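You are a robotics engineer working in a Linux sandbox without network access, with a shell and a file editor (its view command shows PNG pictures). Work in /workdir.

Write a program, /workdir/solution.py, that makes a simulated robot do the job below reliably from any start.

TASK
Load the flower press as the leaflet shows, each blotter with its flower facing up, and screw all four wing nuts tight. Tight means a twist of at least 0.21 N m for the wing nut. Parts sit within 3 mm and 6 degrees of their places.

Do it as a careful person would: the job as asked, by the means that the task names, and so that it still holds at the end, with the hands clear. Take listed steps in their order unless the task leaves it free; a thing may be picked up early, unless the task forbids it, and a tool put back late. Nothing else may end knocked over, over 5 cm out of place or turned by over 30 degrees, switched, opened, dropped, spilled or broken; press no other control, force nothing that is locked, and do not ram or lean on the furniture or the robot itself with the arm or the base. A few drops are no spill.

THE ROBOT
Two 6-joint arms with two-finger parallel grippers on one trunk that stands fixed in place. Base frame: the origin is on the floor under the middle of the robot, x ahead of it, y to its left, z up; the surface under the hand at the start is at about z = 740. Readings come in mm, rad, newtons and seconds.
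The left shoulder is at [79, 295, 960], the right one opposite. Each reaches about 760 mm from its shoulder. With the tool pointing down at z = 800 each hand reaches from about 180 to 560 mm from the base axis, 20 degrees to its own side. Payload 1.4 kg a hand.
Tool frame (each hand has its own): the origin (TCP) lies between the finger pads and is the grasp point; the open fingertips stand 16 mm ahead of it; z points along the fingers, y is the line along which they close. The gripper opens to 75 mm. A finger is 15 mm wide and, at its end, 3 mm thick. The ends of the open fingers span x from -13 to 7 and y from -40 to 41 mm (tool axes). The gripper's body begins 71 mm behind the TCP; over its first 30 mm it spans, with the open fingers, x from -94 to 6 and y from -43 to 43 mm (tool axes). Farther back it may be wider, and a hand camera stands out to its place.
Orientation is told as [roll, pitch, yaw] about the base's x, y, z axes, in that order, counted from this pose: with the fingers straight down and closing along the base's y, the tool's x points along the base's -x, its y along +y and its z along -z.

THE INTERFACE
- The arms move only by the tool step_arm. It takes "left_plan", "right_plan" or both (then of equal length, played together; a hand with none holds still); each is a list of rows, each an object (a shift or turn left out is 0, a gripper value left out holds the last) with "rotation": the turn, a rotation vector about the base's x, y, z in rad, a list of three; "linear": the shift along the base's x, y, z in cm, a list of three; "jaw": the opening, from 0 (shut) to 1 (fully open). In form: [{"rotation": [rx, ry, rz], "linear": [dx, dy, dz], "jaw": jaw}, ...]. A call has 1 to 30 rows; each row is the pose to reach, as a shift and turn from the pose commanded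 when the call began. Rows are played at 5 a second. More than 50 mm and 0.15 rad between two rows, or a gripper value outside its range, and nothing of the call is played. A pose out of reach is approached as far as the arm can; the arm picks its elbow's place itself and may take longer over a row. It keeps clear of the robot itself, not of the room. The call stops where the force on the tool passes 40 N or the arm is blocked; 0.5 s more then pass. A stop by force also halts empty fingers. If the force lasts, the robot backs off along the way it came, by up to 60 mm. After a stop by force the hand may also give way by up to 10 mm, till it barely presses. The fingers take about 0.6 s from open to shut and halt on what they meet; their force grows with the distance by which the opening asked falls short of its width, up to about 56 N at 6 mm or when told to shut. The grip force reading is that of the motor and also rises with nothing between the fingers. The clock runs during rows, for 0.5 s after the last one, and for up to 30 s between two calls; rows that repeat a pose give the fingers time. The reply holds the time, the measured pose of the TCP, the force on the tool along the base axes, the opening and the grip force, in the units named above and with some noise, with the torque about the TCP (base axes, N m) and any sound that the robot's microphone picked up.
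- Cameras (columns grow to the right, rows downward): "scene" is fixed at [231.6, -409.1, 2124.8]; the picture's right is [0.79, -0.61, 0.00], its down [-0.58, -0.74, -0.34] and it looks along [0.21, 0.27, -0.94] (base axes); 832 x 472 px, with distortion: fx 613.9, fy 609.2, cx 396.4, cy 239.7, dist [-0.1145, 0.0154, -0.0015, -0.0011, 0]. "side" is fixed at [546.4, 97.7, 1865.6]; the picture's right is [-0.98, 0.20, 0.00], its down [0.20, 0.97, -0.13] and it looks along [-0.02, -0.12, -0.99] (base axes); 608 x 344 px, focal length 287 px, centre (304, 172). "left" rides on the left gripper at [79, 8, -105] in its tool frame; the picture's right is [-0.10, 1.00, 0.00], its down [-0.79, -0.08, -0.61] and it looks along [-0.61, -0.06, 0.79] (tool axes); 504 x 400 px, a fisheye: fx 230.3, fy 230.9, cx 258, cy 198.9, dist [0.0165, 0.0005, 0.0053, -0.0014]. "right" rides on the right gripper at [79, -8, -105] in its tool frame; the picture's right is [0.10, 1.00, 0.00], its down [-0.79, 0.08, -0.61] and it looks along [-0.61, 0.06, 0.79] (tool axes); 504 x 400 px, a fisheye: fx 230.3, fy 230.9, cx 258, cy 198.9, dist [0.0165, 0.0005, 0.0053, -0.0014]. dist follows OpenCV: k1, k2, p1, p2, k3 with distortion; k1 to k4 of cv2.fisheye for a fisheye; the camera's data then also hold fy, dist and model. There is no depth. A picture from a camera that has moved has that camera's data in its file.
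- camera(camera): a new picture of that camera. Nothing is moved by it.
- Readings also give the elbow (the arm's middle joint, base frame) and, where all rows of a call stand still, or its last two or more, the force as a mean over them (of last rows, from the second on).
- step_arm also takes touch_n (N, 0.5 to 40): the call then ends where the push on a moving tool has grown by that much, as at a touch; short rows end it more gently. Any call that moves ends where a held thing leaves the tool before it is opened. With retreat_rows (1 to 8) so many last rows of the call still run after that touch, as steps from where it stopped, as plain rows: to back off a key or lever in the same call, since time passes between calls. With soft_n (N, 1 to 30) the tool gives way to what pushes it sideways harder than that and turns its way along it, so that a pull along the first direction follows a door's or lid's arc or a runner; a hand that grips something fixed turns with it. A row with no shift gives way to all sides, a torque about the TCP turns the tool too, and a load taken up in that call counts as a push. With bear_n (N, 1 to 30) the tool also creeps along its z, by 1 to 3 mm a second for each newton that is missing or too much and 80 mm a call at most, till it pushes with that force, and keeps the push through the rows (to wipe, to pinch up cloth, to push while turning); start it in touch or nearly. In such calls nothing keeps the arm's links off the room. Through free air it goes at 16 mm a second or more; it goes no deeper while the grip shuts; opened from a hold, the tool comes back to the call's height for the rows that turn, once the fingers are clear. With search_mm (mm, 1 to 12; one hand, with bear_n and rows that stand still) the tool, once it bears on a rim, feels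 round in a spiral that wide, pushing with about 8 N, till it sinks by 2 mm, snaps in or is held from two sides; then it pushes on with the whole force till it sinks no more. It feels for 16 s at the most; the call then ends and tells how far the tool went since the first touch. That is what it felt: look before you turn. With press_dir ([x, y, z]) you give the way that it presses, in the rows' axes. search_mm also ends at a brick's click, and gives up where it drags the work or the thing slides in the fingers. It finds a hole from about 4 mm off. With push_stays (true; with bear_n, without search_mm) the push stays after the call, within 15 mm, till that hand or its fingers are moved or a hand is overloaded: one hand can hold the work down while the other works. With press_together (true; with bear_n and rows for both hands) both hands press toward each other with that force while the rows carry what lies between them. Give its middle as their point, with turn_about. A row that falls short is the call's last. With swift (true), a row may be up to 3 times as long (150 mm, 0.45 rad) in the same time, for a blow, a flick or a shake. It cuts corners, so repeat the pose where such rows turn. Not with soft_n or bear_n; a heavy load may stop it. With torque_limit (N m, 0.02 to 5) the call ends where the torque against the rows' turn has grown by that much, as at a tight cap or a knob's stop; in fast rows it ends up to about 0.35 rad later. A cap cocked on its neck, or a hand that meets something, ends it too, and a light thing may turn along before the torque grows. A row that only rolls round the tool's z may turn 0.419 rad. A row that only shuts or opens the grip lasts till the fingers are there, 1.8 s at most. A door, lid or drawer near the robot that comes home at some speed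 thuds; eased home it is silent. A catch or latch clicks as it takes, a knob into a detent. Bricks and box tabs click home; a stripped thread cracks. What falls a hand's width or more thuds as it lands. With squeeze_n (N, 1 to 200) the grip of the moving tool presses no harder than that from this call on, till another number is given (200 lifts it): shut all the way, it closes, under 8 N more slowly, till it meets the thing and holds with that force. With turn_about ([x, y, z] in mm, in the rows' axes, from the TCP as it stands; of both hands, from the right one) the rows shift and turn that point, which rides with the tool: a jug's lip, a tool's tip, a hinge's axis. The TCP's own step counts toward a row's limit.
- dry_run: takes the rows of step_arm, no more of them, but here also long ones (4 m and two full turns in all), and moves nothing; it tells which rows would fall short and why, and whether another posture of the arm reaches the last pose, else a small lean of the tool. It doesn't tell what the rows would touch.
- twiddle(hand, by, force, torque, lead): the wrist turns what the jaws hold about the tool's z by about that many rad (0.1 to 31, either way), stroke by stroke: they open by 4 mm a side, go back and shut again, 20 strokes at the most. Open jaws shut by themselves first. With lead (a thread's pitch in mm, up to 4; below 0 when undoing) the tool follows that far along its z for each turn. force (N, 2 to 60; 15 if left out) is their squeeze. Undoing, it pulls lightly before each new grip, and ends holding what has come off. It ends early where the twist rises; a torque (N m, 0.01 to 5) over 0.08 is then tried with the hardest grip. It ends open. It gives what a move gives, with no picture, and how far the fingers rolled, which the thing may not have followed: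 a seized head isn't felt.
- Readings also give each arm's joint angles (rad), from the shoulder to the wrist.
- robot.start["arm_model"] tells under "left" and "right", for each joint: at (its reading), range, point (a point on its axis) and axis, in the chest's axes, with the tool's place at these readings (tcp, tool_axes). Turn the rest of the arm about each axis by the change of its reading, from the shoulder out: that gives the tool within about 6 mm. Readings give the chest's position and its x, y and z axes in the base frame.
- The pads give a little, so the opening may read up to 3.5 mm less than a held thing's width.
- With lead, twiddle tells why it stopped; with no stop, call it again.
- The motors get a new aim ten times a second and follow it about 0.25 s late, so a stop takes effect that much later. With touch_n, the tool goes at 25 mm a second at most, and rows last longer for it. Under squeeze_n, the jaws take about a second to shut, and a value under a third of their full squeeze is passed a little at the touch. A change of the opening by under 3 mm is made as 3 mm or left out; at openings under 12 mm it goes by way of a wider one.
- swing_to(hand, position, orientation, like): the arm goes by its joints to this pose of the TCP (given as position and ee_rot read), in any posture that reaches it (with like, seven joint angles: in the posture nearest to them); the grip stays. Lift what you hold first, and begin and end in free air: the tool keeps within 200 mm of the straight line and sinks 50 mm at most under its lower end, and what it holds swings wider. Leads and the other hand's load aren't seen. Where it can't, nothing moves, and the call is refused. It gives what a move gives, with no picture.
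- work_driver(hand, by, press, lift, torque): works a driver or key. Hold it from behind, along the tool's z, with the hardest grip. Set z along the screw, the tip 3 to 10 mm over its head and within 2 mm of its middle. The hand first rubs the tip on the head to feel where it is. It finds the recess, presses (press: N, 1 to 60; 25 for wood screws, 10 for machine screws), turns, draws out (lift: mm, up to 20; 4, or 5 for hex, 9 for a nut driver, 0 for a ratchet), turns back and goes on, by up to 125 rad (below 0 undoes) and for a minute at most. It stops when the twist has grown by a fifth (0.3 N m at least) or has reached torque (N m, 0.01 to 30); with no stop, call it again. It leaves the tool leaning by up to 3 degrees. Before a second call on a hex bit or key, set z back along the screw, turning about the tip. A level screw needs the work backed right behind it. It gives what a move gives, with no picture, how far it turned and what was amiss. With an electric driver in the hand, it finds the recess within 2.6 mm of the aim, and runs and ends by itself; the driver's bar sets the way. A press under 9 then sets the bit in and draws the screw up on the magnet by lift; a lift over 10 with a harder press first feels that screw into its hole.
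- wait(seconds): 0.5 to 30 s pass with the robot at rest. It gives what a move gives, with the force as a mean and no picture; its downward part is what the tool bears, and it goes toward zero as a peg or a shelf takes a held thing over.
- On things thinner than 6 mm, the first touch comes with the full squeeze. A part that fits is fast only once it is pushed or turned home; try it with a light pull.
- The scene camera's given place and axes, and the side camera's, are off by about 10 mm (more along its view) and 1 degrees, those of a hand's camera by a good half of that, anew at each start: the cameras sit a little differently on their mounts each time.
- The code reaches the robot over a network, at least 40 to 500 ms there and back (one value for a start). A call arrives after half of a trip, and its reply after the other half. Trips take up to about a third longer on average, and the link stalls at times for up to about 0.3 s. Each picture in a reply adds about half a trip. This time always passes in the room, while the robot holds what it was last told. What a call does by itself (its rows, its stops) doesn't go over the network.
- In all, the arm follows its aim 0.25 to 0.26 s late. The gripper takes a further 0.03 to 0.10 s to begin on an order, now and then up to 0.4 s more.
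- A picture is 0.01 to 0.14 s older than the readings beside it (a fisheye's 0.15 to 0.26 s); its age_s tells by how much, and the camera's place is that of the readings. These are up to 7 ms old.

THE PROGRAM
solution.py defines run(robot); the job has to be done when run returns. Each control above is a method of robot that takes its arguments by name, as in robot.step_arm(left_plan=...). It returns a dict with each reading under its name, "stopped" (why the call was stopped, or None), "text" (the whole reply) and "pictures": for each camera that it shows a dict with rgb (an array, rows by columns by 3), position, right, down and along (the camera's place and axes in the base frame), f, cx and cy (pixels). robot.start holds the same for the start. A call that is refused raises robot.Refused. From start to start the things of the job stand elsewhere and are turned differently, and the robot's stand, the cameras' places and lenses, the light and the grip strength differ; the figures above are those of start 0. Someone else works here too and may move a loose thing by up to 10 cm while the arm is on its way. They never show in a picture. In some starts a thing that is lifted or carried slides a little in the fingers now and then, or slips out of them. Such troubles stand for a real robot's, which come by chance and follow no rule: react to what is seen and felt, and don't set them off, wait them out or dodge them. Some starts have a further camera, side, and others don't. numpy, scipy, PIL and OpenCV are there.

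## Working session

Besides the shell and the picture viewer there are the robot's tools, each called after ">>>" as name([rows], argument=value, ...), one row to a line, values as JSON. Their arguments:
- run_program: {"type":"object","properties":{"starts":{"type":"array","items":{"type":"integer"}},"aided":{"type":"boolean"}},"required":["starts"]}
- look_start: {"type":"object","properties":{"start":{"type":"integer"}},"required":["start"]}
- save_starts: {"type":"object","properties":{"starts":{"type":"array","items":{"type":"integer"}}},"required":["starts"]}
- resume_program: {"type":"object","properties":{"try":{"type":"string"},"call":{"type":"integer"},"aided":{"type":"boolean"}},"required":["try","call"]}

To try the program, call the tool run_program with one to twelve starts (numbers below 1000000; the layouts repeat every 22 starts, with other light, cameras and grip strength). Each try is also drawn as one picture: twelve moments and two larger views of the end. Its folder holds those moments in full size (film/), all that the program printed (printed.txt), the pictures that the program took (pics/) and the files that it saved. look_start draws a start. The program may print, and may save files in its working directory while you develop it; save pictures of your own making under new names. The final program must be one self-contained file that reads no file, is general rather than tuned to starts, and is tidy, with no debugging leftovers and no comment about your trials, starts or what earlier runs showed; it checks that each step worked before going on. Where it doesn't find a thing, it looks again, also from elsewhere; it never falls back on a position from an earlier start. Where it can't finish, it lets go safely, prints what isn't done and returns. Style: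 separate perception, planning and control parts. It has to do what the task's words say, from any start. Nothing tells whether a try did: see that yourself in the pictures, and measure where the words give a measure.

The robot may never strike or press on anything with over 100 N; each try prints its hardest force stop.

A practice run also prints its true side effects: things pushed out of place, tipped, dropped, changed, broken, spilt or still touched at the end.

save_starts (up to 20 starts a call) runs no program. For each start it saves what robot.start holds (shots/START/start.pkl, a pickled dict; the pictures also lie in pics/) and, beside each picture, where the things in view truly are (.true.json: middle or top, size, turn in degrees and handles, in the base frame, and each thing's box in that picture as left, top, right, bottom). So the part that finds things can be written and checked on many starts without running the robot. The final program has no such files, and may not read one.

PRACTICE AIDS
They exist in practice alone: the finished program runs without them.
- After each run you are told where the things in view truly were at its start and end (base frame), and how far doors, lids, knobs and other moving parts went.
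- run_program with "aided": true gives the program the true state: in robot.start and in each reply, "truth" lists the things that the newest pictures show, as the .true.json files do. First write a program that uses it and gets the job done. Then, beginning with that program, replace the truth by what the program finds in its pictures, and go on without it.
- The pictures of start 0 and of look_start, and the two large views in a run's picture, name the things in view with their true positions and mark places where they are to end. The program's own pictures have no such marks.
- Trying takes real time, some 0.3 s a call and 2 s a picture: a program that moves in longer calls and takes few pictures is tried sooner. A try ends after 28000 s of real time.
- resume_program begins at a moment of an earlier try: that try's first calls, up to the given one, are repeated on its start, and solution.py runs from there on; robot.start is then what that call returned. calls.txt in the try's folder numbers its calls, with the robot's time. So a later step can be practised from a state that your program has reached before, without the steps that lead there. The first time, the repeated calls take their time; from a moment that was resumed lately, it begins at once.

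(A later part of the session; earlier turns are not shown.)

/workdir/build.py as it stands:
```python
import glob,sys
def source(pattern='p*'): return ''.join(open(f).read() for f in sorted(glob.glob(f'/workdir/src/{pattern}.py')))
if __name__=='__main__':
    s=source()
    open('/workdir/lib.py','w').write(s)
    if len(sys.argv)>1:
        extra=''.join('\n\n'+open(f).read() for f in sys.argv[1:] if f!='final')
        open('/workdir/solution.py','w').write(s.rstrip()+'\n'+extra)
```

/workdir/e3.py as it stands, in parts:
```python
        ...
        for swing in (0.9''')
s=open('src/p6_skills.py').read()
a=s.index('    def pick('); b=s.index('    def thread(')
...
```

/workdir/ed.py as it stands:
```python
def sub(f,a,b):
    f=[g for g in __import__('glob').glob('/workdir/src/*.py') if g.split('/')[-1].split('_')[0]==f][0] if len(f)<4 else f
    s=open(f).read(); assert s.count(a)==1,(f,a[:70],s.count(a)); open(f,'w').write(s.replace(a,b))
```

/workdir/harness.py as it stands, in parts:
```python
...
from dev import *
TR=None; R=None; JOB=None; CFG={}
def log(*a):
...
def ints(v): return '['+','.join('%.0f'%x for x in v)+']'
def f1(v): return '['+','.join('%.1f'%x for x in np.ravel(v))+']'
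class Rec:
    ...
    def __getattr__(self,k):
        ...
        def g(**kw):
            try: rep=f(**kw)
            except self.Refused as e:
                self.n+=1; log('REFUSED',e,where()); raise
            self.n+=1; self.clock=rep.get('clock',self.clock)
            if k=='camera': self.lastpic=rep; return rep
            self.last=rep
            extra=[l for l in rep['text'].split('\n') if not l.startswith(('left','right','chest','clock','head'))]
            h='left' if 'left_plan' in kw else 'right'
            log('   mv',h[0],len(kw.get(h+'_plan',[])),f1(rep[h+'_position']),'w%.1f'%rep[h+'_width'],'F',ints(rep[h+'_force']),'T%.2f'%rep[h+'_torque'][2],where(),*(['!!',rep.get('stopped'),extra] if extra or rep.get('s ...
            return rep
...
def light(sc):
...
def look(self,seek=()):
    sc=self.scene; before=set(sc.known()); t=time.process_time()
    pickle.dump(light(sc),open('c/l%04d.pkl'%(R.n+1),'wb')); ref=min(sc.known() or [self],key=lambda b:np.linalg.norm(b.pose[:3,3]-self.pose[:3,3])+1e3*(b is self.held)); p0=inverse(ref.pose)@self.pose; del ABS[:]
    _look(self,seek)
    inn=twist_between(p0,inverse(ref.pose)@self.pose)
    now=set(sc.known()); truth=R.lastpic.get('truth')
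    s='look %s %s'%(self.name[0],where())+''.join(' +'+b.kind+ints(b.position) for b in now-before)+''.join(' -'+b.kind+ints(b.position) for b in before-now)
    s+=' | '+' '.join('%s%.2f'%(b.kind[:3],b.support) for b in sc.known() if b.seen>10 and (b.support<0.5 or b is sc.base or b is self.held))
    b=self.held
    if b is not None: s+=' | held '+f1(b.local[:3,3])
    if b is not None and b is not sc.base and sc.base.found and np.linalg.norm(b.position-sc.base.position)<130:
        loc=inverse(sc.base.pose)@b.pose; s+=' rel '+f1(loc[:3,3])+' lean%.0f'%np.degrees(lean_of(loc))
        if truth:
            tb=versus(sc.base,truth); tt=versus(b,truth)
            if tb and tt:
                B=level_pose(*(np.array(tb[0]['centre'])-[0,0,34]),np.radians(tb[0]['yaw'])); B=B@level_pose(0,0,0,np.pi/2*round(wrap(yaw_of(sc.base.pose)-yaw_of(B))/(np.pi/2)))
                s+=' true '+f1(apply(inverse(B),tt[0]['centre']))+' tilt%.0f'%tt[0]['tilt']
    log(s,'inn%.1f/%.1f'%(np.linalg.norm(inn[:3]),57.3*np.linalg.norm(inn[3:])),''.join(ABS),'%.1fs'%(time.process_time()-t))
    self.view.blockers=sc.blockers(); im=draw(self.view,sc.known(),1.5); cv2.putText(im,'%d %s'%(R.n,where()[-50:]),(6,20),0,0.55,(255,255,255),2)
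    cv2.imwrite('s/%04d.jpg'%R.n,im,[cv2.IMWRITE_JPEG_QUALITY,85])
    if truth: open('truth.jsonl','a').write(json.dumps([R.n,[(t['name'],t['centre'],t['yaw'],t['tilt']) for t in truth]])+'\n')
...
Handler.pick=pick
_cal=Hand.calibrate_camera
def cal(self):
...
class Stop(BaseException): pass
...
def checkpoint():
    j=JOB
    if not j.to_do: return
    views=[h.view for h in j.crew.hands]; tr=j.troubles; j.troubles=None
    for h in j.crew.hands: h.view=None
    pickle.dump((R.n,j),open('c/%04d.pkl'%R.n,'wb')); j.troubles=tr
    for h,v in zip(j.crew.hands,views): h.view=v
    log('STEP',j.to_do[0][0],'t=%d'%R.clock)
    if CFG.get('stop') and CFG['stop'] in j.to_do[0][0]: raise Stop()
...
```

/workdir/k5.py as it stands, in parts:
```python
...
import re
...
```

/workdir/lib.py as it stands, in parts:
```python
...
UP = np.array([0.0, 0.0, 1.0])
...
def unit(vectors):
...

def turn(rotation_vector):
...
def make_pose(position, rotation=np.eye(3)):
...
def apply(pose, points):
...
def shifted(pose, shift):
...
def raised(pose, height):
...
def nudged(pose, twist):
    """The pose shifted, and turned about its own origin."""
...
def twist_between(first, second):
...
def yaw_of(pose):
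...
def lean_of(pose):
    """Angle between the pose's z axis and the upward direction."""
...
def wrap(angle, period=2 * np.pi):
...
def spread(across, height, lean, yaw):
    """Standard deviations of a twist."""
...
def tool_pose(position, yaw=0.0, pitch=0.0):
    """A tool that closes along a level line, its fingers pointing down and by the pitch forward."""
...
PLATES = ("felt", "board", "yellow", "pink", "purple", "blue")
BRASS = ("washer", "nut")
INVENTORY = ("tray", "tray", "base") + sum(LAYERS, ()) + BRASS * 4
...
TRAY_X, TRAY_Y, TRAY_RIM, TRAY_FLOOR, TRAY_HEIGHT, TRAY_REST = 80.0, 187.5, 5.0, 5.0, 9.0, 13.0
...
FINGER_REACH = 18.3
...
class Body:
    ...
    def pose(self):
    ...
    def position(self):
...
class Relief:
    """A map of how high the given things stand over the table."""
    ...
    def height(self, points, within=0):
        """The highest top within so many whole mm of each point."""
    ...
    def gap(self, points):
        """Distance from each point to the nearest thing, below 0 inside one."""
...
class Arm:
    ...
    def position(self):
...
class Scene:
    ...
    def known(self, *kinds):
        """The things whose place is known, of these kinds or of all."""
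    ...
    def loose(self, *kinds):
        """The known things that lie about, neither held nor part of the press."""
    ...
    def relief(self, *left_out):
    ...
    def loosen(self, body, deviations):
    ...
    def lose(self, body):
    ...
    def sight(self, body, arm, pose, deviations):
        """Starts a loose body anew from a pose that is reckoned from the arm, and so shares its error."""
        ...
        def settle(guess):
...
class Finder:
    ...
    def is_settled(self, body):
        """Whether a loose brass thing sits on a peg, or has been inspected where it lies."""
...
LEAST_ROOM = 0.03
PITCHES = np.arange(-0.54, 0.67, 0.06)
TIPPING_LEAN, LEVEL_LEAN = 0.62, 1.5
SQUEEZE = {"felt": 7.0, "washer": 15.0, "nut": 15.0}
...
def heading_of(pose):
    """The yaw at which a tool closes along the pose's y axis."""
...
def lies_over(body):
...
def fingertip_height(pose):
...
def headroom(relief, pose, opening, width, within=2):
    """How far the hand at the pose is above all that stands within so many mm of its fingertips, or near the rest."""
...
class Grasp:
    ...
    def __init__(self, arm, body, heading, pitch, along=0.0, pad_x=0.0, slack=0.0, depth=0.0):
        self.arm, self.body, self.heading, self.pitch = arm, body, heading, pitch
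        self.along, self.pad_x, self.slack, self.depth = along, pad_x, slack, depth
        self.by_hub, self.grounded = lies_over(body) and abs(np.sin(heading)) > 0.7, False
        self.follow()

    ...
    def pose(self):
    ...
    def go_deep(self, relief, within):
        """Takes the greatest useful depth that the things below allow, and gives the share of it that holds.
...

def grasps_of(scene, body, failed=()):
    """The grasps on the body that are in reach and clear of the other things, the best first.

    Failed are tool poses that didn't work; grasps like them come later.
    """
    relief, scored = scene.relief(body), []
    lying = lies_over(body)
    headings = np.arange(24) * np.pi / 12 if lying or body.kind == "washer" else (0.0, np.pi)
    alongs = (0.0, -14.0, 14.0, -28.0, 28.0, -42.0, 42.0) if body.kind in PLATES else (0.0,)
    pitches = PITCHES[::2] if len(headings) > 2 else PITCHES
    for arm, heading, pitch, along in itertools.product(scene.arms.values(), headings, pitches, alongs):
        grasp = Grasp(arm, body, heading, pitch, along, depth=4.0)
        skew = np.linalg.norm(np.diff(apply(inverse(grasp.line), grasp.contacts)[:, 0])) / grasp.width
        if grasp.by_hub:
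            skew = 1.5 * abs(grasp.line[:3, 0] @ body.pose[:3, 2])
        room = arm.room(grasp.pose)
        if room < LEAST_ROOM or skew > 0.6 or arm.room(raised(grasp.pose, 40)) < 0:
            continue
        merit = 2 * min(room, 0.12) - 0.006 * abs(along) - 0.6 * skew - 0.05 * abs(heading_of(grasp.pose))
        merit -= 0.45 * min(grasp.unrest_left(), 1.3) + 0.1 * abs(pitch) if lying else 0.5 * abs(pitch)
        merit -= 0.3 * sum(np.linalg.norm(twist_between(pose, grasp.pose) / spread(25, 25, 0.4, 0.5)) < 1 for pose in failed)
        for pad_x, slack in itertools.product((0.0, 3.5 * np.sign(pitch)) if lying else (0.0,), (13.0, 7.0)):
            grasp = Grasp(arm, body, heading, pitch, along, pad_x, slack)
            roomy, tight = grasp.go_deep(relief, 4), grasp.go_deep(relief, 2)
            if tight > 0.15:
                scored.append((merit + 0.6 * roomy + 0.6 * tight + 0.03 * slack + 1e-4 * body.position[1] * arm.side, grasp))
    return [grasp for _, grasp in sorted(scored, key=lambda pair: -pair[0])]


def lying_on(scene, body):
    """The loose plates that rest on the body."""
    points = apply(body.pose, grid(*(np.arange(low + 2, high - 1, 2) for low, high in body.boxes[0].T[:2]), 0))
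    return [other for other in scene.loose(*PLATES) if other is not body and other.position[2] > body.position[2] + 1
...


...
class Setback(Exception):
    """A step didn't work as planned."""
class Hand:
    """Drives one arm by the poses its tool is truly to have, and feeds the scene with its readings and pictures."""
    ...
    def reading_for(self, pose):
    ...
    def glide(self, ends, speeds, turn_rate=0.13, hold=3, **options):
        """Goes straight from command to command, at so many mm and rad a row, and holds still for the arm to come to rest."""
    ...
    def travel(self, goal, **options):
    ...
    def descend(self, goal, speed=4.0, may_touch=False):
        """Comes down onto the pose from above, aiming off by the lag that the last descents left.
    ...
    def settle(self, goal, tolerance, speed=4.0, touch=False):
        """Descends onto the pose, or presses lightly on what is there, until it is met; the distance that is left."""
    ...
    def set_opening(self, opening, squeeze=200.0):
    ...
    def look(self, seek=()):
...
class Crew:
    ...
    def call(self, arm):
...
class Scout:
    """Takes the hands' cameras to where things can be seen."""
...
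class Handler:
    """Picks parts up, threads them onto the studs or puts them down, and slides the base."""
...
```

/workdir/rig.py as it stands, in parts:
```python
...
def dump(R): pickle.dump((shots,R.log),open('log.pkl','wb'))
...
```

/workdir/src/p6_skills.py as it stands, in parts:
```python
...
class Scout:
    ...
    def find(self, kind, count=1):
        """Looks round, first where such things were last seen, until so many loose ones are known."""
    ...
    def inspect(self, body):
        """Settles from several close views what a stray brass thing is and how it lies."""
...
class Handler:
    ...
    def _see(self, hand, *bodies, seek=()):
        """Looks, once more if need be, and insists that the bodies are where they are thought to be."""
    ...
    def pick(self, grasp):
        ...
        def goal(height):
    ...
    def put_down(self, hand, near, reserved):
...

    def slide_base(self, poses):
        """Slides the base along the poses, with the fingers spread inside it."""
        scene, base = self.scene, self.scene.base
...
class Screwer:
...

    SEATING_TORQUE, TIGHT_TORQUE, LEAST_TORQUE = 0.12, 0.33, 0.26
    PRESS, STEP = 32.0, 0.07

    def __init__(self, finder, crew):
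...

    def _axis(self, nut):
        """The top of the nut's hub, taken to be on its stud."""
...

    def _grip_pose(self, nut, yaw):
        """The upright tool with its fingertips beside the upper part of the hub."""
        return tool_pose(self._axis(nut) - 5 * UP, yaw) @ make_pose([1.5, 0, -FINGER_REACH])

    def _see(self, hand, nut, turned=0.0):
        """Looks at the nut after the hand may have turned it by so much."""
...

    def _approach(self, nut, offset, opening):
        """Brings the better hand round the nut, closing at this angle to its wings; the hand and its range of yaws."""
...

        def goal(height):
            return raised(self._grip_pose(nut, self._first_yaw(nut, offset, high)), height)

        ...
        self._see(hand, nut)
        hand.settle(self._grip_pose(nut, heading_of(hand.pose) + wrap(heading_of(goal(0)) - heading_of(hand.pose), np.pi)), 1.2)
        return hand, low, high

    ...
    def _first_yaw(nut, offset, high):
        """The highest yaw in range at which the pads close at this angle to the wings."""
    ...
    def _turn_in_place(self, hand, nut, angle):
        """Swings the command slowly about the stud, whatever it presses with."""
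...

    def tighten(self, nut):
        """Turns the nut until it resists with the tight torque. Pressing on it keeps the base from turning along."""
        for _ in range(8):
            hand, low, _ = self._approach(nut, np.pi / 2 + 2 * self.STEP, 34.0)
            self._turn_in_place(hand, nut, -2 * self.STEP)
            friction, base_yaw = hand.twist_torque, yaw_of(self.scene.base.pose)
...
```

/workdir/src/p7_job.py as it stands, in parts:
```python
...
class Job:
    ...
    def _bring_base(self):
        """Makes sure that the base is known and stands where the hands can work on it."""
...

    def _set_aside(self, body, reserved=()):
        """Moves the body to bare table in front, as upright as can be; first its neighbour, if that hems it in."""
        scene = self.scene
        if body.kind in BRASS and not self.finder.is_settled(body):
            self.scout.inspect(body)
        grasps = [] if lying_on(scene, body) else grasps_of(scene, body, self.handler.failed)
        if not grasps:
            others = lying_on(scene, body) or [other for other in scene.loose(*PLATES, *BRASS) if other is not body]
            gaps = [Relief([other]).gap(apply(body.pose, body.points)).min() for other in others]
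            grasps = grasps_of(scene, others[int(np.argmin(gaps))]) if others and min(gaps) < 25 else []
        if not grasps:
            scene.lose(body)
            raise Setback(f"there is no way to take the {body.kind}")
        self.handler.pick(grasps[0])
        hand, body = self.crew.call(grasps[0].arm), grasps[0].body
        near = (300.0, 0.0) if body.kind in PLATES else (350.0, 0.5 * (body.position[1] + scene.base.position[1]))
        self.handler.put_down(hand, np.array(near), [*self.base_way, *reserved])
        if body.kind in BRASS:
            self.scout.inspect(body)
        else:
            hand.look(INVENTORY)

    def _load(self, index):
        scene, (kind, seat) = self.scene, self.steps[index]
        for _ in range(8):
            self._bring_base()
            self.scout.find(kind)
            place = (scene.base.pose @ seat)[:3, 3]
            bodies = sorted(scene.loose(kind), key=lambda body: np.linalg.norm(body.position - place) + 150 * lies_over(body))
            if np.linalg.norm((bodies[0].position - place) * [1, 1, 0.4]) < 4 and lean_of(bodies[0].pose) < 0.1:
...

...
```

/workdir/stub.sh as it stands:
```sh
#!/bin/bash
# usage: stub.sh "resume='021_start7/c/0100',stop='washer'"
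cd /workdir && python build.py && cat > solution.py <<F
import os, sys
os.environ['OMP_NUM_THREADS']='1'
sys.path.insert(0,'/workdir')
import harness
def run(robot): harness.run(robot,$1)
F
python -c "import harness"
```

```bash
cd /workdir; cat zoom.py; export OMP_NUM_THREADS=1; python k6.py; python k5.py 026_start13,026_start0 3
```

```text
# zoom.py run x,y,z n1 n2 ...  : crops round a point, with the brass estimate (as before the next look) drawn
from off import *
def crop(view,point,half=26,size=330,bodies=(),txt=''):
    c=view.project(np.array(point,float)); r=half*view.focal[0]/np.linalg.norm(view.eye-point); s=size/(2*r)
    M=np.array([[s,0,size/2-s*c[0]],[0,s,size/2-s*c[1]]]); im=cv2.warpAffine(np.clip(view.rgb*1.25,0,255).astype(np.uint8)[...,::-1].copy(),M,(size,size),flags=cv2.INTER_CUBIC)
    for kind,pose,col in bodies:
        for part in BRASS_PARTS[kind]:
            p=view.project(apply(pose,part))*s+M[:,2]; cv2.polylines(im,[cv2.convexHull(np.round(p*8).astype(np.int32))],True,col,1,cv2.LINE_AA,3)
    cv2.putText(im,txt,(4,14),0,0.45,(255,255,255),1); return im
def after(r,n):
    sc,fd,arm,view=before(r,n); fd.observe(view,arm); view.pose=arm.pose@arm.mount; return sc,fd,arm,view
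if __name__=='__main__':
    r=sys.argv[1]; P=np.array(eval(sys.argv[2]),float); ims=[]
    for n in map(int,sys.argv[3:]):
        sc,fd,arm,view=after(r,n); ims.append(crop(view,P,bodies=[(b.kind,b.pose,(0,255,0)) for b in sc.known(*BRASS)],txt='%d d%.0f'%(n,np.linalg.norm(view.eye-P))))
    sheet(ims,min(len(ims),4))
0 [ 631. -126.  747.] lean 85 roll 23 4 0.4s
      0 wing R pitch 0.66 head 0.33 depth 6.3 hold 0.9 gr 1 slack 13 width 28.2 tips 740.0 unrest 0.61
0 [ 613. -119.  750.] lean 149 roll -10 54 0.4s
      0 hub R pitch 0.66 head 0.54 depth 5.0 hold 4.4 gr 0 slack 13 width 9.0 tips 749.5 unrest 1.84
2 [629.  82. 746.] lean 91 roll 0 10 0.3s
      0 wing L pitch 0.66 head -0.01 depth 5.6 hold 4.9 gr 1 slack 13 width 31.0 tips 740.0 unrest 1.08
2 [ 617. -173.  746.] lean 93 roll -0 21 0.4s
      0 hub R pitch 0.54 head -0.32 depth 5.0 hold 4.8 gr 0 slack 13 width 8.0 tips 745.0 unrest 1.12
2 [355. 135. 745.] lean 123 roll -0 408 0.8s
      0 wing L pitch -0.06 head 0.08 depth 3.2 hold 3.1 gr 1 slack 13 width 31.0 tips 740.0 unrest 1.02
      14 hub L pitch -0.06 head -1.49 depth 5.0 hold 4.7 gr 0 slack 13 width 10.0 tips 744.8 unrest 1.64
4 [542. 113. 751.] lean 92 roll -1 83 0.5s
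      0 hub L pitch 0.66 head -0.94 depth 5.0 hold 4.8 gr 0 slack 13 width 8.0 tips 750.0 unrest 1.11
      24 wing L pitch 0.18 head 0.63 depth 1.7 hold 1.4 gr 0 slack 13 width 31.0 tips 749.0 unrest 1.03
4 [584. 191. 747.] lean 89 roll 20 20 0.5s
      0 hub L pitch 0.30 head 0.01 depth 5.0 hold 4.9 gr 0 slack 13 width 8.0 tips 745.3 unrest 1.07
11 [519.  42. 746.] lean 93 roll 2 18 0.6s
      0 wing R pitch 0.66 head 1.58 depth 4.2 hold 3.9 gr 1 slack 13 width 31.0 tips 740.9 unrest 0.42
      3 hub L pitch 0.30 head 0.01 depth 5.0 hold 4.8 gr 0 slack 7 width 8.0 tips 745.2 unrest 1.13
11 [520. 273. 751.] lean 88 roll 1 177 0.6s
      0 hub L pitch -0.30 head 1.26 depth 5.0 hold 4.9 gr 0 slack 13 width 8.0 tips 749.2 unrest 1.04
      71 wing L pitch 0.06 head -0.31 depth 2.3 hold 2.1 gr 0 slack 13 width 31.0 tips 749.0 unrest 1.03
11 [349. 321. 745.] lean 124 roll 2 53 0.7s
      0 wing L pitch -0.06 head 0.06 depth 3.1 hold 2.7 gr 1 slack 13 width 31.0 tips 740.0 unrest 1.19
      25 hub L pitch -0.06 head -1.51 depth 0.9 hold 0.9 gr 0 slack 13 width 10.0 tips 749.0 unrest 1.67
13 [ 632. -278.  747.] lean 89 roll 21 0 0.4s
13 [435. -22. 746.] lean 91 roll 2 145 0.7s
      0 wing R pitch -0.06 head -0.35 depth 6.3 hold 5.8 gr 1 slack 13 width 31.0 tips 740.0 unrest 1.04
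      15 hub R pitch 0.06 head 1.23 depth 5.0 hold 4.9 gr 0 slack 7 width 8.0 tips 745.8 unrest 1.11
026_start13 [61, 63, 65] True 0.66 [ 632. -278.  747.] lean 89 roll 21 sup 0.83 4.1s
026_start13 [67, 69, 71] True 0.65 [435. -22. 746.] lean 91 roll 2 sup 0.86 4.2s
026_start0 [56, 58, 60] True 0.70 [ 631. -126.  747.] lean 85 roll 23 sup 0.89 4.1s
026_start0 [77, 79, 81] True 0.28 [ 613. -119.  750.] lean 148 roll -9 sup 0.88 4.0s
026_start0 [102, 104, 106] True 0.40 [ 349. -134.  748.] lean 1 roll 0 sup 0.76 3.9s
```

View /workdir/v/a.png

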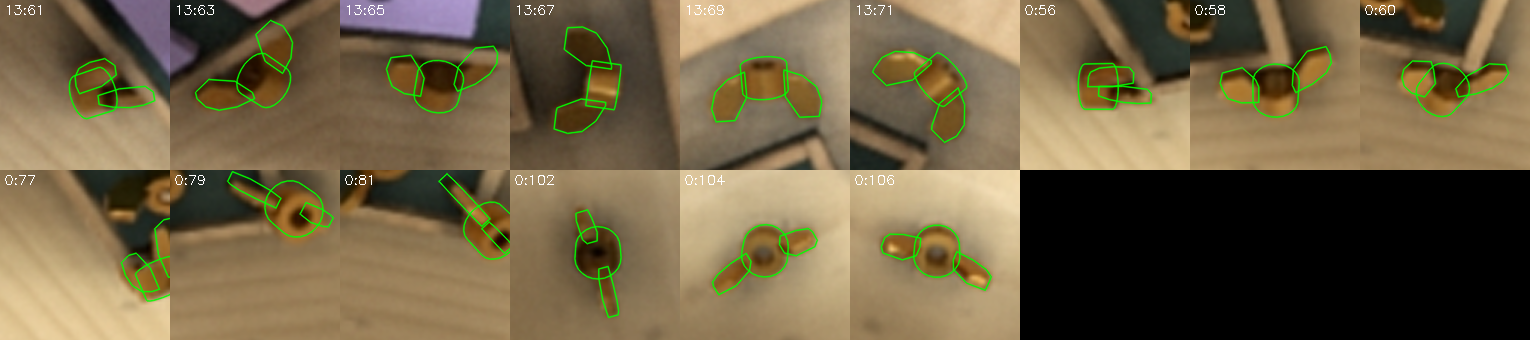

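```bash
cd /workdir; cp -r src old/src_ctx7; cat > /tmp/e1.py <<'E'
from ed import sub
s=open('src/p6_skills.py').read()
i=s.index('    def tighten(self, nut):')
s=s[:i]+'''    def _turn_until(self, hand, nut, torque, last_yaw):
        """Turns in small steps until the nut resists with this torque, the yaw is reached or the base turns along."""
        scene, base_yaw, felt = self.scene, yaw_of(self.scene.base.pose), [hand.twist_torque]
        while heading_of(hand.pose) > last_yaw + self.STEP and len(felt) < 60:
            self._turn_in_place(hand, nut, -self.STEP * (0.6 if felt[-1] > 0.2 else 1.0))
            felt.append(hand.twist_torque)
            if np.mean(felt[-2:]) > torque or felt[-1] > 1.3 * torque:
                return True
            if felt[-1] > 0.22:
                scene.loosen(scene.base, spread(1.5, 0, 0, 0.03))
                scene.loosen(nut, spread(0, 0.1, 0, 0.07))
                hand.look()
                if abs(wrap(yaw_of(scene.base.pose) - base_yaw)) > 0.12:
                    break
        return False

    def tighten(self, nut):
        """Turns the nut until it resists with the tight torque.

        Once the pads bear on the wings the hand presses down, which keeps the base from turning along.
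        """
        for attempt in range(6):
            hand, low, _ = self._approach(nut, np.pi / 2, 34.0, 3.5 - attempt % 2)
            hand.set_opening(0)
            if not 8 < hand.arm.opening < 16:
                raise Setback("the pads don't lie on the nut's hub")
            hand.shift(hand.reading[2, 3] - hand.commanded[2, 3])
            start, tight = heading_of(hand.pose), False
            if self._turn_until(hand, nut, self.BEARING_TORQUE, low):
                press = self.PRESS + 4 * attempt
                hand.shift(-press, 8.0)
                tight = self._turn_until(hand, nut, self.TIGHT_TORQUE, max(low, heading_of(hand.pose) - 0.8))
                self._turn_in_place(hand, nut, self.STEP)
                hand.shift(press, 8.0)
            hand.set_opening(34.0)
            hand.shift(30)
            self._see(hand, nut, min(heading_of(hand.pose) - start + self.PAD_PLAY, 0.0))
            if tight:
                return
        raise Setback("the nut doesn't come tight")


'''
open('src/p6_skills.py','w').write(s)
sub('p6','''    SEATING_TORQUE, TIGHT_TORQUE, LEAST_TORQUE = 0.12, 0.33, 0.26
    PRESS, STEP = 32.0, 0.07
''','''    # The torques are as read, which includes about 0.04 N m of the wrist's own friction.
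    SEATING_TORQUE, BEARING_TORQUE, TIGHT_TORQUE = 0.12, 0.15, 0.34
    PRESS, STEP, PAD_PLAY = 30.0, 0.07, 0.33
''')
sub('p6','''    def _grip_pose(self, nut, yaw):
        """The upright tool with its fingertips beside the upper part of the hub."""
        return tool_pose(self._axis(nut) - 5 * UP, yaw) @ make_pose([1.5, 0, -FINGER_REACH])
''','''    def _grip_pose(self, nut, yaw, depth=5.0):
        """The upright tool with its fingertips so deep beside the hub, which keeps them off the washer."""
        return tool_pose(self._axis(nut) - depth * UP, yaw) @ make_pose([1.5, 0, -FINGER_REACH])
''')
sub('p6','def _approach(self, nut, offset, opening):','def _approach(self, nut, offset, opening, depth=5.0):')
sub('p6','return raised(self._grip_pose(nut, self._first_yaw(nut, offset, high)), height)','return raised(self._grip_pose(nut, self._first_yaw(nut, offset, high), depth), height)')
sub('p6','''        hand.settle(self._grip_pose(nut, heading_of(hand.pose) + wrap(heading_of(goal(0)) - heading_of(hand.pose), np.pi)), 1.2)
''','''        yaw = heading_of(hand.pose) + wrap(heading_of(goal(0)) - heading_of(hand.pose), np.pi)
        hand.settle(self._grip_pose(nut, yaw, depth), 1.2)
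''')
# push
sub('p6','''    def slide_base(self, poses):''','''    def push(self, body, arm, poses, shift):
        """Sweeps the body along with the fingertips, and takes it to have gone by the shift."""
        hand = self.crew.call(arm)
        self.failed.append(poses[0])
        hand.travel(raised(poses[0], 45), opening=PUSH_OPENING)
        hand.look()
        hand.descend(raised(poses[0], 16), 8.0)
        hand.look()
        hand.settle(poses[0], 2.0, touch=True)
        try:
            hand.glide([nudged(hand.reading_for(pose), hand.lag) for pose in poses[1:]], 4.0)
        finally:
            self.scene.sight(body, arm, shifted(body.pose, shift), spread(4, 1, 0.2, 0.3))
        hand.glide([hand.reading, raised(hand.reading, 40)], 10.0)

    def slide_base(self, poses):''')
sub('p4','''def lying_on(scene, body):''','''def ways_out(relief, points):
    """Level shifts that take the points past everything to where there is more room, each with its merit, the best first."""
    shifts, ground = [], points[:, 2].min()
    for angle, length in itertools.product(np.arange(16) * np.pi / 8, (12.0, 24.0, 48.0, 96.0)):
        way = turn(UP * angle)[:, 0]
        track = points + np.arange(4.0, length + 1, 4.0)[:, None, None] * way
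        if (relief.height(track) < track[..., 2] + 2.5).all():
            room = sum((relief.height(track[-1], within) < ground + 2.5).all() for within in (3, 6, 9, 15))
            shifts.append((room - length * (2 + way[0]) / 150, way * length))
    return sorted(shifts, key=lambda pair: -pair[0])


def plan_push(scene, body, failed):
    """An arm, poses along which its fingertips sweep a hemmed-in part free, and the part's shift; None if there are none."""
    others, everything, points = scene.relief(body), scene.relief(), apply(body.pose, body.points)
    middle, pushes = points.mean(0), []
    for (merit, shift), arm, yaw, pitch in itertools.product(ways_out(others, points)[:16], scene.arms.values(),
                                                             np.linspace(-1, 1, 5), PITCHES[PITCHES > -0.01][1::2]):
        way, length = unit(shift), np.linalg.norm(shift)
        tool = tool_pose(middle + way * ((points - middle) @ way).min(), yaw, pitch) @ make_pose(-UP * FINGER_REACH)
        poses = [shifted(tool, way * along) for along in np.linspace(-12, length - 3, 3 + int(length / 10))]
        if arm.room(poses[0], poses[-1]) < LEAST_ROOM:
            continue
        lifts = [-headroom(others if index else everything, pose, PUSH_OPENING, PUSH_OPENING) for index, pose in enumerate(poses)]
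        poses = [raised(pose, max(lifts[index:])) for index, pose in enumerate(poses)]
        bite = (points[:, 2].max() - fingertip_height(poses[1])) / np.ptp(points[:, 2])
        if bite > 0.2:
            pushes.append((merit + 2 * min(bite, 0.7) - pitch - 0.2 * abs(yaw) - 1.5 * likes(poses[0], failed), arm, poses, shift))
    return max(pushes, key=lambda push: push[0])[1:] if pushes else None


def lying_on(scene, body):''')
sub('p4','''def grasps_of(scene, body, failed=()):''','''def likes(pose, others):
    """How many of the other poses are much like this one."""
    return sum(np.linalg.norm(twist_between(other, pose) / spread(25, 25, 0.4, 0.5)) < 1 for other in others)


def grasps_of(scene, body, failed=()):''')
sub('p4','''        merit -= 0.3 * sum(np.linalg.norm(twist_between(pose, grasp.pose) / spread(25, 25, 0.4, 0.5)) < 1 for pose in failed)
''','''        merit -= 0.3 * likes(grasp.pose, failed)
''')
sub('p4','''            roomy, tight = grasp.go_deep(relief, 4), grasp.go_deep(relief, 2)
            if tight > 0.15:
                scored.append((merit + 0.6 * roomy + 0.6 * tight + 0.03 * slack + 1e-4 * body.position[1] * arm.side, grasp))
''','''            roomy, grasp.firmness = grasp.go_deep(relief, 4), grasp.go_deep(relief, 2)
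            if grasp.firmness > 0.15:
                scored.append((merit + 0.6 * (roomy + grasp.firmness) + 0.03 * slack + 1e-4 * body.position[1] * arm.side, grasp))
''')
sub('p4','''        self.by_hub, self.grounded = lies_over(body) and abs(np.sin(heading)) > 0.7, False
''','''        self.by_hub, self.grounded, self.firmness = lies_over(body) and abs(np.sin(heading)) > 0.7, False, 0.0
''')
sub('p4','TIPPING_LEAN, LEVEL_LEAN = 0.62, 1.5','TIPPING_LEAN, LEVEL_LEAN = 0.62, 1.6\nPUSH_OPENING = 6.0')
s=open('src/p7_job.py').read()
i=s.index('    def _set_aside('); j=s.index('    def _load(')
s=s[:i]+'''    def _set_aside(self, body, reserved=()):
        """Moves the body to bare table in front, as upright as can be, or else makes room round it."""
        scene, failed = self.scene, self.handler.failed
        if body.kind in BRASS and not self.finder.is_settled(body):
            self.scout.inspect(body)
        grasps = [] if lying_on(scene, body) else grasps_of(scene, body, failed)
        if not grasps:
            others = lying_on(scene, body) or [other for other in scene.loose(*PLATES, *BRASS) if other is not body]
            gaps = [Relief([other]).gap(apply(body.pose, body.points)).min() for other in others]
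            grasps = grasps_of(scene, others[int(np.argmin(gaps))], failed) if others and min(gaps) < 25 else []
        change_tack = len(failed) % 3 == 2
        if body.kind in BRASS and (not grasps or (grasps[0].firmness < 0.4) != change_tack):
            push = plan_push(scene, body, failed)
            if push:
                self.handler.push(body, *push)
                return self.scout.inspect(body)
        if not grasps:
            scene.lose(body)
            raise Setback(f"there is no way to take the {body.kind}")
        self.handler.pick(grasps[0])
        hand, body = self.crew.call(grasps[0].arm), grasps[0].body
        near = (300.0, 0.0) if body.kind in PLATES else (350.0, scene.base.position[1] + 190 * hand.arm.side)
        self.handler.put_down(hand, np.array(near), [*self.base_way, *reserved])
        if body.kind in BRASS:
            self.scout.inspect(body)
        else:
            hand.look(INVENTORY)

'''+s[j:]
s=s.replace('''        for _ in range(8):
            self._bring_base()
            self.scout.find(kind)''','''        for _ in range(12):
            self._bring_base()
            self.scout.find(kind)''')
open('src/p7_job.py','w').write(s)
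E
python /tmp/e1.py 2>&1 || PYTHONPATH=. python /tmp/e1.py; python build.py; cat >> k6.py <<'E'
    t=time.time(); P=plan_push(sc,b,[])
    if P: print('      push','L' if P[0].side>0 else 'R',P[2],'pitch %.2f yaw %.2f'%(np.arcsin(-P[1][0][2,0]),heading_of(P[1][0])),[round(fingertip_height(p),1) for p in P[1]],'%.1fs'%(time.time()-t))
    else: print('      no push')
E
OMP_NUM_THREADS=1 python k6.py
```

```text
0 [ 631. -126.  747.] lean 85 roll 23 4 0.5s
      0 wing R pitch 0.66 head 0.33 depth 6.3 hold 0.9 gr 1 slack 13 width 28.2 tips 740.0 unrest 0.61
      push R [ 0. 48.  0.] pitch 0.54 yaw -0.00 [np.float64(744.5), np.float64(744.5), np.float64(744.5), np.float64(744.5), np.float64(744.5), np.float64(740.0), np.float64(740.0)] 1.1s
0 [ 613. -119.  750.] lean 149 roll -10 54 0.8s
      0 hub R pitch 0.66 head 0.54 depth 5.0 hold 4.4 gr 0 slack 13 width 9.0 tips 749.5 unrest 1.74
      push R [-12.   0.   0.] pitch 0.54 yaw -0.00 [np.float64(749.0), np.float64(749.0), np.float64(749.0), np.float64(749.0)] 0.4s
2 [629.  82. 746.] lean 91 roll 0 10 0.4s
      0 wing L pitch 0.66 head -0.01 depth 5.6 hold 4.9 gr 1 slack 13 width 31.0 tips 740.0 unrest 1.02
      push L [16.97 16.97  0.  ] pitch 0.54 yaw -0.00 [np.float64(749.0), np.float64(749.0), np.float64(749.0), np.float64(744.5), np.float64(740.0)] 1.1s
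2 [ 617. -173.  746.] lean 93 roll -0 21 0.4s
      0 hub R pitch 0.54 head -0.32 depth 5.0 hold 4.8 gr 0 slack 13 width 8.0 tips 745.0 unrest 1.02
      push R [ 9.18 22.17  0.  ] pitch 0.42 yaw -0.00 [np.float64(749.0), np.float64(744.2), np.float64(740.0), np.float64(740.0), np.float64(740.0)] 1.1s
2 [355. 135. 745.] lean 123 roll -0 408 0.8s
      0 wing L pitch -0.06 head 0.08 depth 3.2 hold 3.1 gr 1 slack 13 width 31.0 tips 740.0 unrest 1.00
      14 hub L pitch -0.06 head -1.49 depth 5.0 hold 4.7 gr 0 slack 13 width 10.0 tips 744.8 unrest 1.54
      push L [-12.   0.   0.] pitch 0.06 yaw -0.00 [np.float64(740.0), np.float64(740.0), np.float64(740.0), np.float64(740.0)] 1.4s
4 [542. 113. 751.] lean 92 roll -1 83 0.6s
      0 hub L pitch 0.66 head -0.94 depth 5.0 hold 4.8 gr 0 slack 13 width 8.0 tips 750.0 unrest 1.01
      26 wing L pitch 0.18 head 0.63 depth 1.7 hold 1.4 gr 0 slack 13 width 31.0 tips 749.0 unrest 1.01
      push L [ 0. 96.  0.] pitch 0.18 yaw -0.00 [np.float64(749.0), np.float64(749.0), np.float64(745.0), np.float64(745.0), np.float64(745.0), np.float64(745.0), np.float64(745.0), np.float64(745.0), np.float64(745.0), np.float64(745.0), np.float64(745.0), np.float64(745.0)] 1.1s
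4 [584. 191. 747.] lean 89 roll 20 20 0.5s
      0 hub L pitch 0.30 head 0.01 depth 5.0 hold 4.9 gr 0 slack 13 width 8.0 tips 745.3 unrest 1.05
      push L [22.17  9.18  0.  ] pitch 0.30 yaw -0.00 [np.float64(749.0), np.float64(749.0), np.float64(749.0), np.float64(749.0), np.float64(740.0)] 1.2s
11 [519.  42. 746.] lean 93 roll 2 18 0.6s
      0 wing R pitch 0.66 head 1.58 depth 4.2 hold 3.9 gr 1 slack 13 width 31.0 tips 740.9 unrest 0.42
      3 hub L pitch 0.30 head 0.01 depth 5.0 hold 4.8 gr 0 slack 7 width 8.0 tips 745.2 unrest 1.03
      push L [48.  0.  0.] pitch 0.30 yaw -0.00 [np.float64(740.0), np.float64(740.0), np.float64(740.0), np.float64(740.0), np.float64(740.0), np.float64(740.0), np.float64(740.0)] 1.2s
11 [520. 273. 751.] lean 88 roll 1 177 0.6s
      0 hub L pitch -0.30 head 1.26 depth 5.0 hold 4.9 gr 0 slack 13 width 8.0 tips 749.2 unrest 1.07
      71 wing L pitch 0.06 head -0.31 depth 2.3 hold 2.1 gr 0 slack 13 width 31.0 tips 749.0 unrest 1.01
      push L [-18.37  44.35   0.  ] pitch 0.06 yaw -0.00 [np.float64(749.0), np.float64(748.6), np.float64(748.4), np.float64(748.2), np.float64(745.0), np.float64(745.0), np.float64(745.0)] 1.1s
11 [349. 321. 745.] lean 124 roll 2 53 0.8s
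      0 wing L pitch -0.06 head 0.06 depth 3.1 hold 2.7 gr 1 slack 13 width 31.0 tips 740.0 unrest 1.09
      25 hub L pitch -0.06 head -1.51 depth 0.9 hold 0.9 gr 0 slack 13 width 10.0 tips 749.0 unrest 1.57
      push L [-22.17   9.18   0.  ] pitch 0.06 yaw -0.00 [np.float64(749.0), np.float64(748.6), np.float64(748.2), np.float64(740.0), np.float64(740.0)] 1.7s
13 [ 632. -278.  747.] lean 89 roll 21 0 0.4s
      push R [16.97 16.97  0.  ] pitch 0.42 yaw -0.00 [np.float64(749.0), np.float64(749.0), np.float64(749.0), np.float64(749.0), np.float64(740.0)] 1.1s
13 [435. -22. 746.] lean 91 roll 2 145 1.6s
      0 wing R pitch -0.06 head -0.35 depth 6.3 hold 5.8 gr 1 slack 13 width 31.0 tips 740.0 unrest 1.02
      12 hub R pitch 0.06 head 1.23 depth 5.0 hold 4.9 gr 0 slack 7 width 8.0 tips 745.8 unrest 1.02
      push L [18.37 44.35  0.  ] pitch 0.06 yaw -0.00 [np.float64(762.0), np.float64(740.0), np.float64(740.0), np.float64(740.0), np.float64(740.0), np.float64(740.0), np.float64(740.0)] 1.4s
```

```bash
cd /workdir; df -h . | tail -1; free -m; du -sh runs/026_start7 runs; cat > /tmp/e2.py <<'E'
from ed import sub
sub('p4','''def ways_out(relief, points):
    """Level shifts that take the points past everything to where there is more room, each with its merit, the best first."""''',
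'''def ways_out(relief, points, farthest_x):
    """Level shifts that take the points past everything to where there is more room, each with its merit, the best first."""''')
sub('p4','''        if (relief.height(track) < track[..., 2] + 2.5).all():''','''        if (relief.height(track) < track[..., 2] + 2.5).all() and track[-1, :, 0].max() < farthest_x:''')
sub('p4','''    middle, pushes = points.mean(0), []
    for (merit, shift), arm, yaw, pitch in itertools.product(ways_out(others, points)[:16], scene.arms.values(),
                                                             np.linspace(-1, 1, 5), PITCHES[PITCHES > -0.01][1::2]):''','''    short_of_leaflet = max(tray.position[0] for tray in scene.known("tray")) + TRAY_X + 40
    middle, pushes, shifts = points.mean(0), [], ways_out(others, points, short_of_leaflet)[:16]
    pitches = PITCHES[PITCHES > -0.01][1::2]
    for (merit, shift), arm, yaw, pitch in itertools.product(shifts, scene.arms.values(), np.linspace(-1, 1, 5), pitches):''')
h='harness.py'
sub(h,"_cal=Hand.calibrate_camera",'''_put=Handler.put_down
def put(self,hand,*a):
    b=hand.held; so=hand.set_opening
    def so2(*x,**k):
        log('PUT',b.kind,f1(b.position),'lean%.0f roll%.0f pitch%.2f yaw%.2f'%(np.degrees(lean_of(b.pose)),np.degrees(np.arcsin(b.pose[2,1])),np.arcsin(-hand.pose[2,0]),heading_of(hand.pose)),'low%.1f tips%.1f'%(apply(b.pose,b.points)[:,2].min(),fingertip_height(hand.pose))); return so(*x,**k)
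    hand.set_opening=so2
    try: return _put(self,hand,*a)
    finally: del hand.set_opening
Handler.put_down=put
_push=Handler.push
def push(self,b,arm,poses,shift):
    log('PUSH',b.kind,ints(b.position),ints(shift),[round(float(fingertip_height(p))) for p in poses]); return _push(self,b,arm,poses,shift)
Handler.push=push
_insp=Scout.inspect
def insp(self,b):
    _insp(self,b); log('INSPECT',b.kind,f1(b.position),'lean%.0f roll%.0f sup%.2f'%(np.degrees(lean_of(b.pose)),np.degrees(np.arcsin(b.pose[2,1])),b.support))
Scout.inspect=insp
_cal=Hand.calibrate_camera''')
sub(h,"            try: rep=f(**kw)","""            if time.time()-T0>CFG.get('real',9000) or self.clock>CFG.get('sim',4500) or os.path.exists('/workdir/STOP'): log('TIMEOUT'); raise Stop()
            try: rep=f(**kw)""")
sub(h,"TR=None; R=None;","T0=time.time(); TR=None; R=None;")
sub(h,"pickle.dump(light(sc),open('c/l%04d.pkl'%(R.n+1),'wb'));","pickle.dump(light(sc),open('c/l%04d.pkl'%(R.n+1),'wb'));")
sub(h,"log('STEP',j.to_do[0][0],'t=%d'%R.clock)","log('STEP',j.to_do[0][0],'t=%d real=%d cpu=%d'%(R.clock,time.time()-T0,time.process_time()))")
E
PYTHONPATH=. python /tmp/e2.py; du -sh runs/026_start7/*; python build.py;  OMP_NUM_THREADS=1 python k6.py | grep -A1 "^13"
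```

```text
/dev/vda        252G  4.6G   77G   6% /
               total        used        free      shared  buff/cache   available
Mem:            3984         333        3548          13         339        3651
Swap:              0           0           0
186M	runs/026_start7
2.6G	runs
70M	runs/026_start7/c
28K	runs/026_start7/calls.txt
3.4M	runs/026_start7/film
1.6M	runs/026_start7/film.png
91M	runs/026_start7/pics
4.0K	runs/026_start7/printed.txt
21M	runs/026_start7/s
4.0K	runs/026_start7/solution.py
144K	runs/026_start7/trace.txt
268K	runs/026_start7/truth.jsonl
13 [ 632. -278.  747.] lean 89 roll 21 0 0.4s
      push R [16.97 16.97  0.  ] pitch 0.42 yaw -0.00 [np.float64(749.0), np.float64(749.0), np.float64(749.0), np.float64(749.0), np.float64(740.0)] 0.9s
13 [435. -22. 746.] lean 91 roll 2 145 0.9s
      0 wing R pitch -0.06 head -0.35 depth 6.3 hold 5.8 gr 1 slack 13 width 31.0 tips 740.0 unrest 1.02
```

```bash
cd /workdir
OMP_NUM_THREADS=1 python - <<'E'
import resource
exec(open('k6.py').read().replace("print(","(lambda *a:0)("))
print(resource.getrusage(resource.RUSAGE_SELF).ru_maxrss/1e3,'MB')
E
./stub.sh "tries=6,real=7200,sim=3600"; cat solution.py
```

```text
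166.82 MB
import os, sys
os.environ['OMP_NUM_THREADS']='1'
sys.path.insert(0,'/workdir')
import harness
def run(robot): harness.run(robot,tries=6,real=7200,sim=3600)
```

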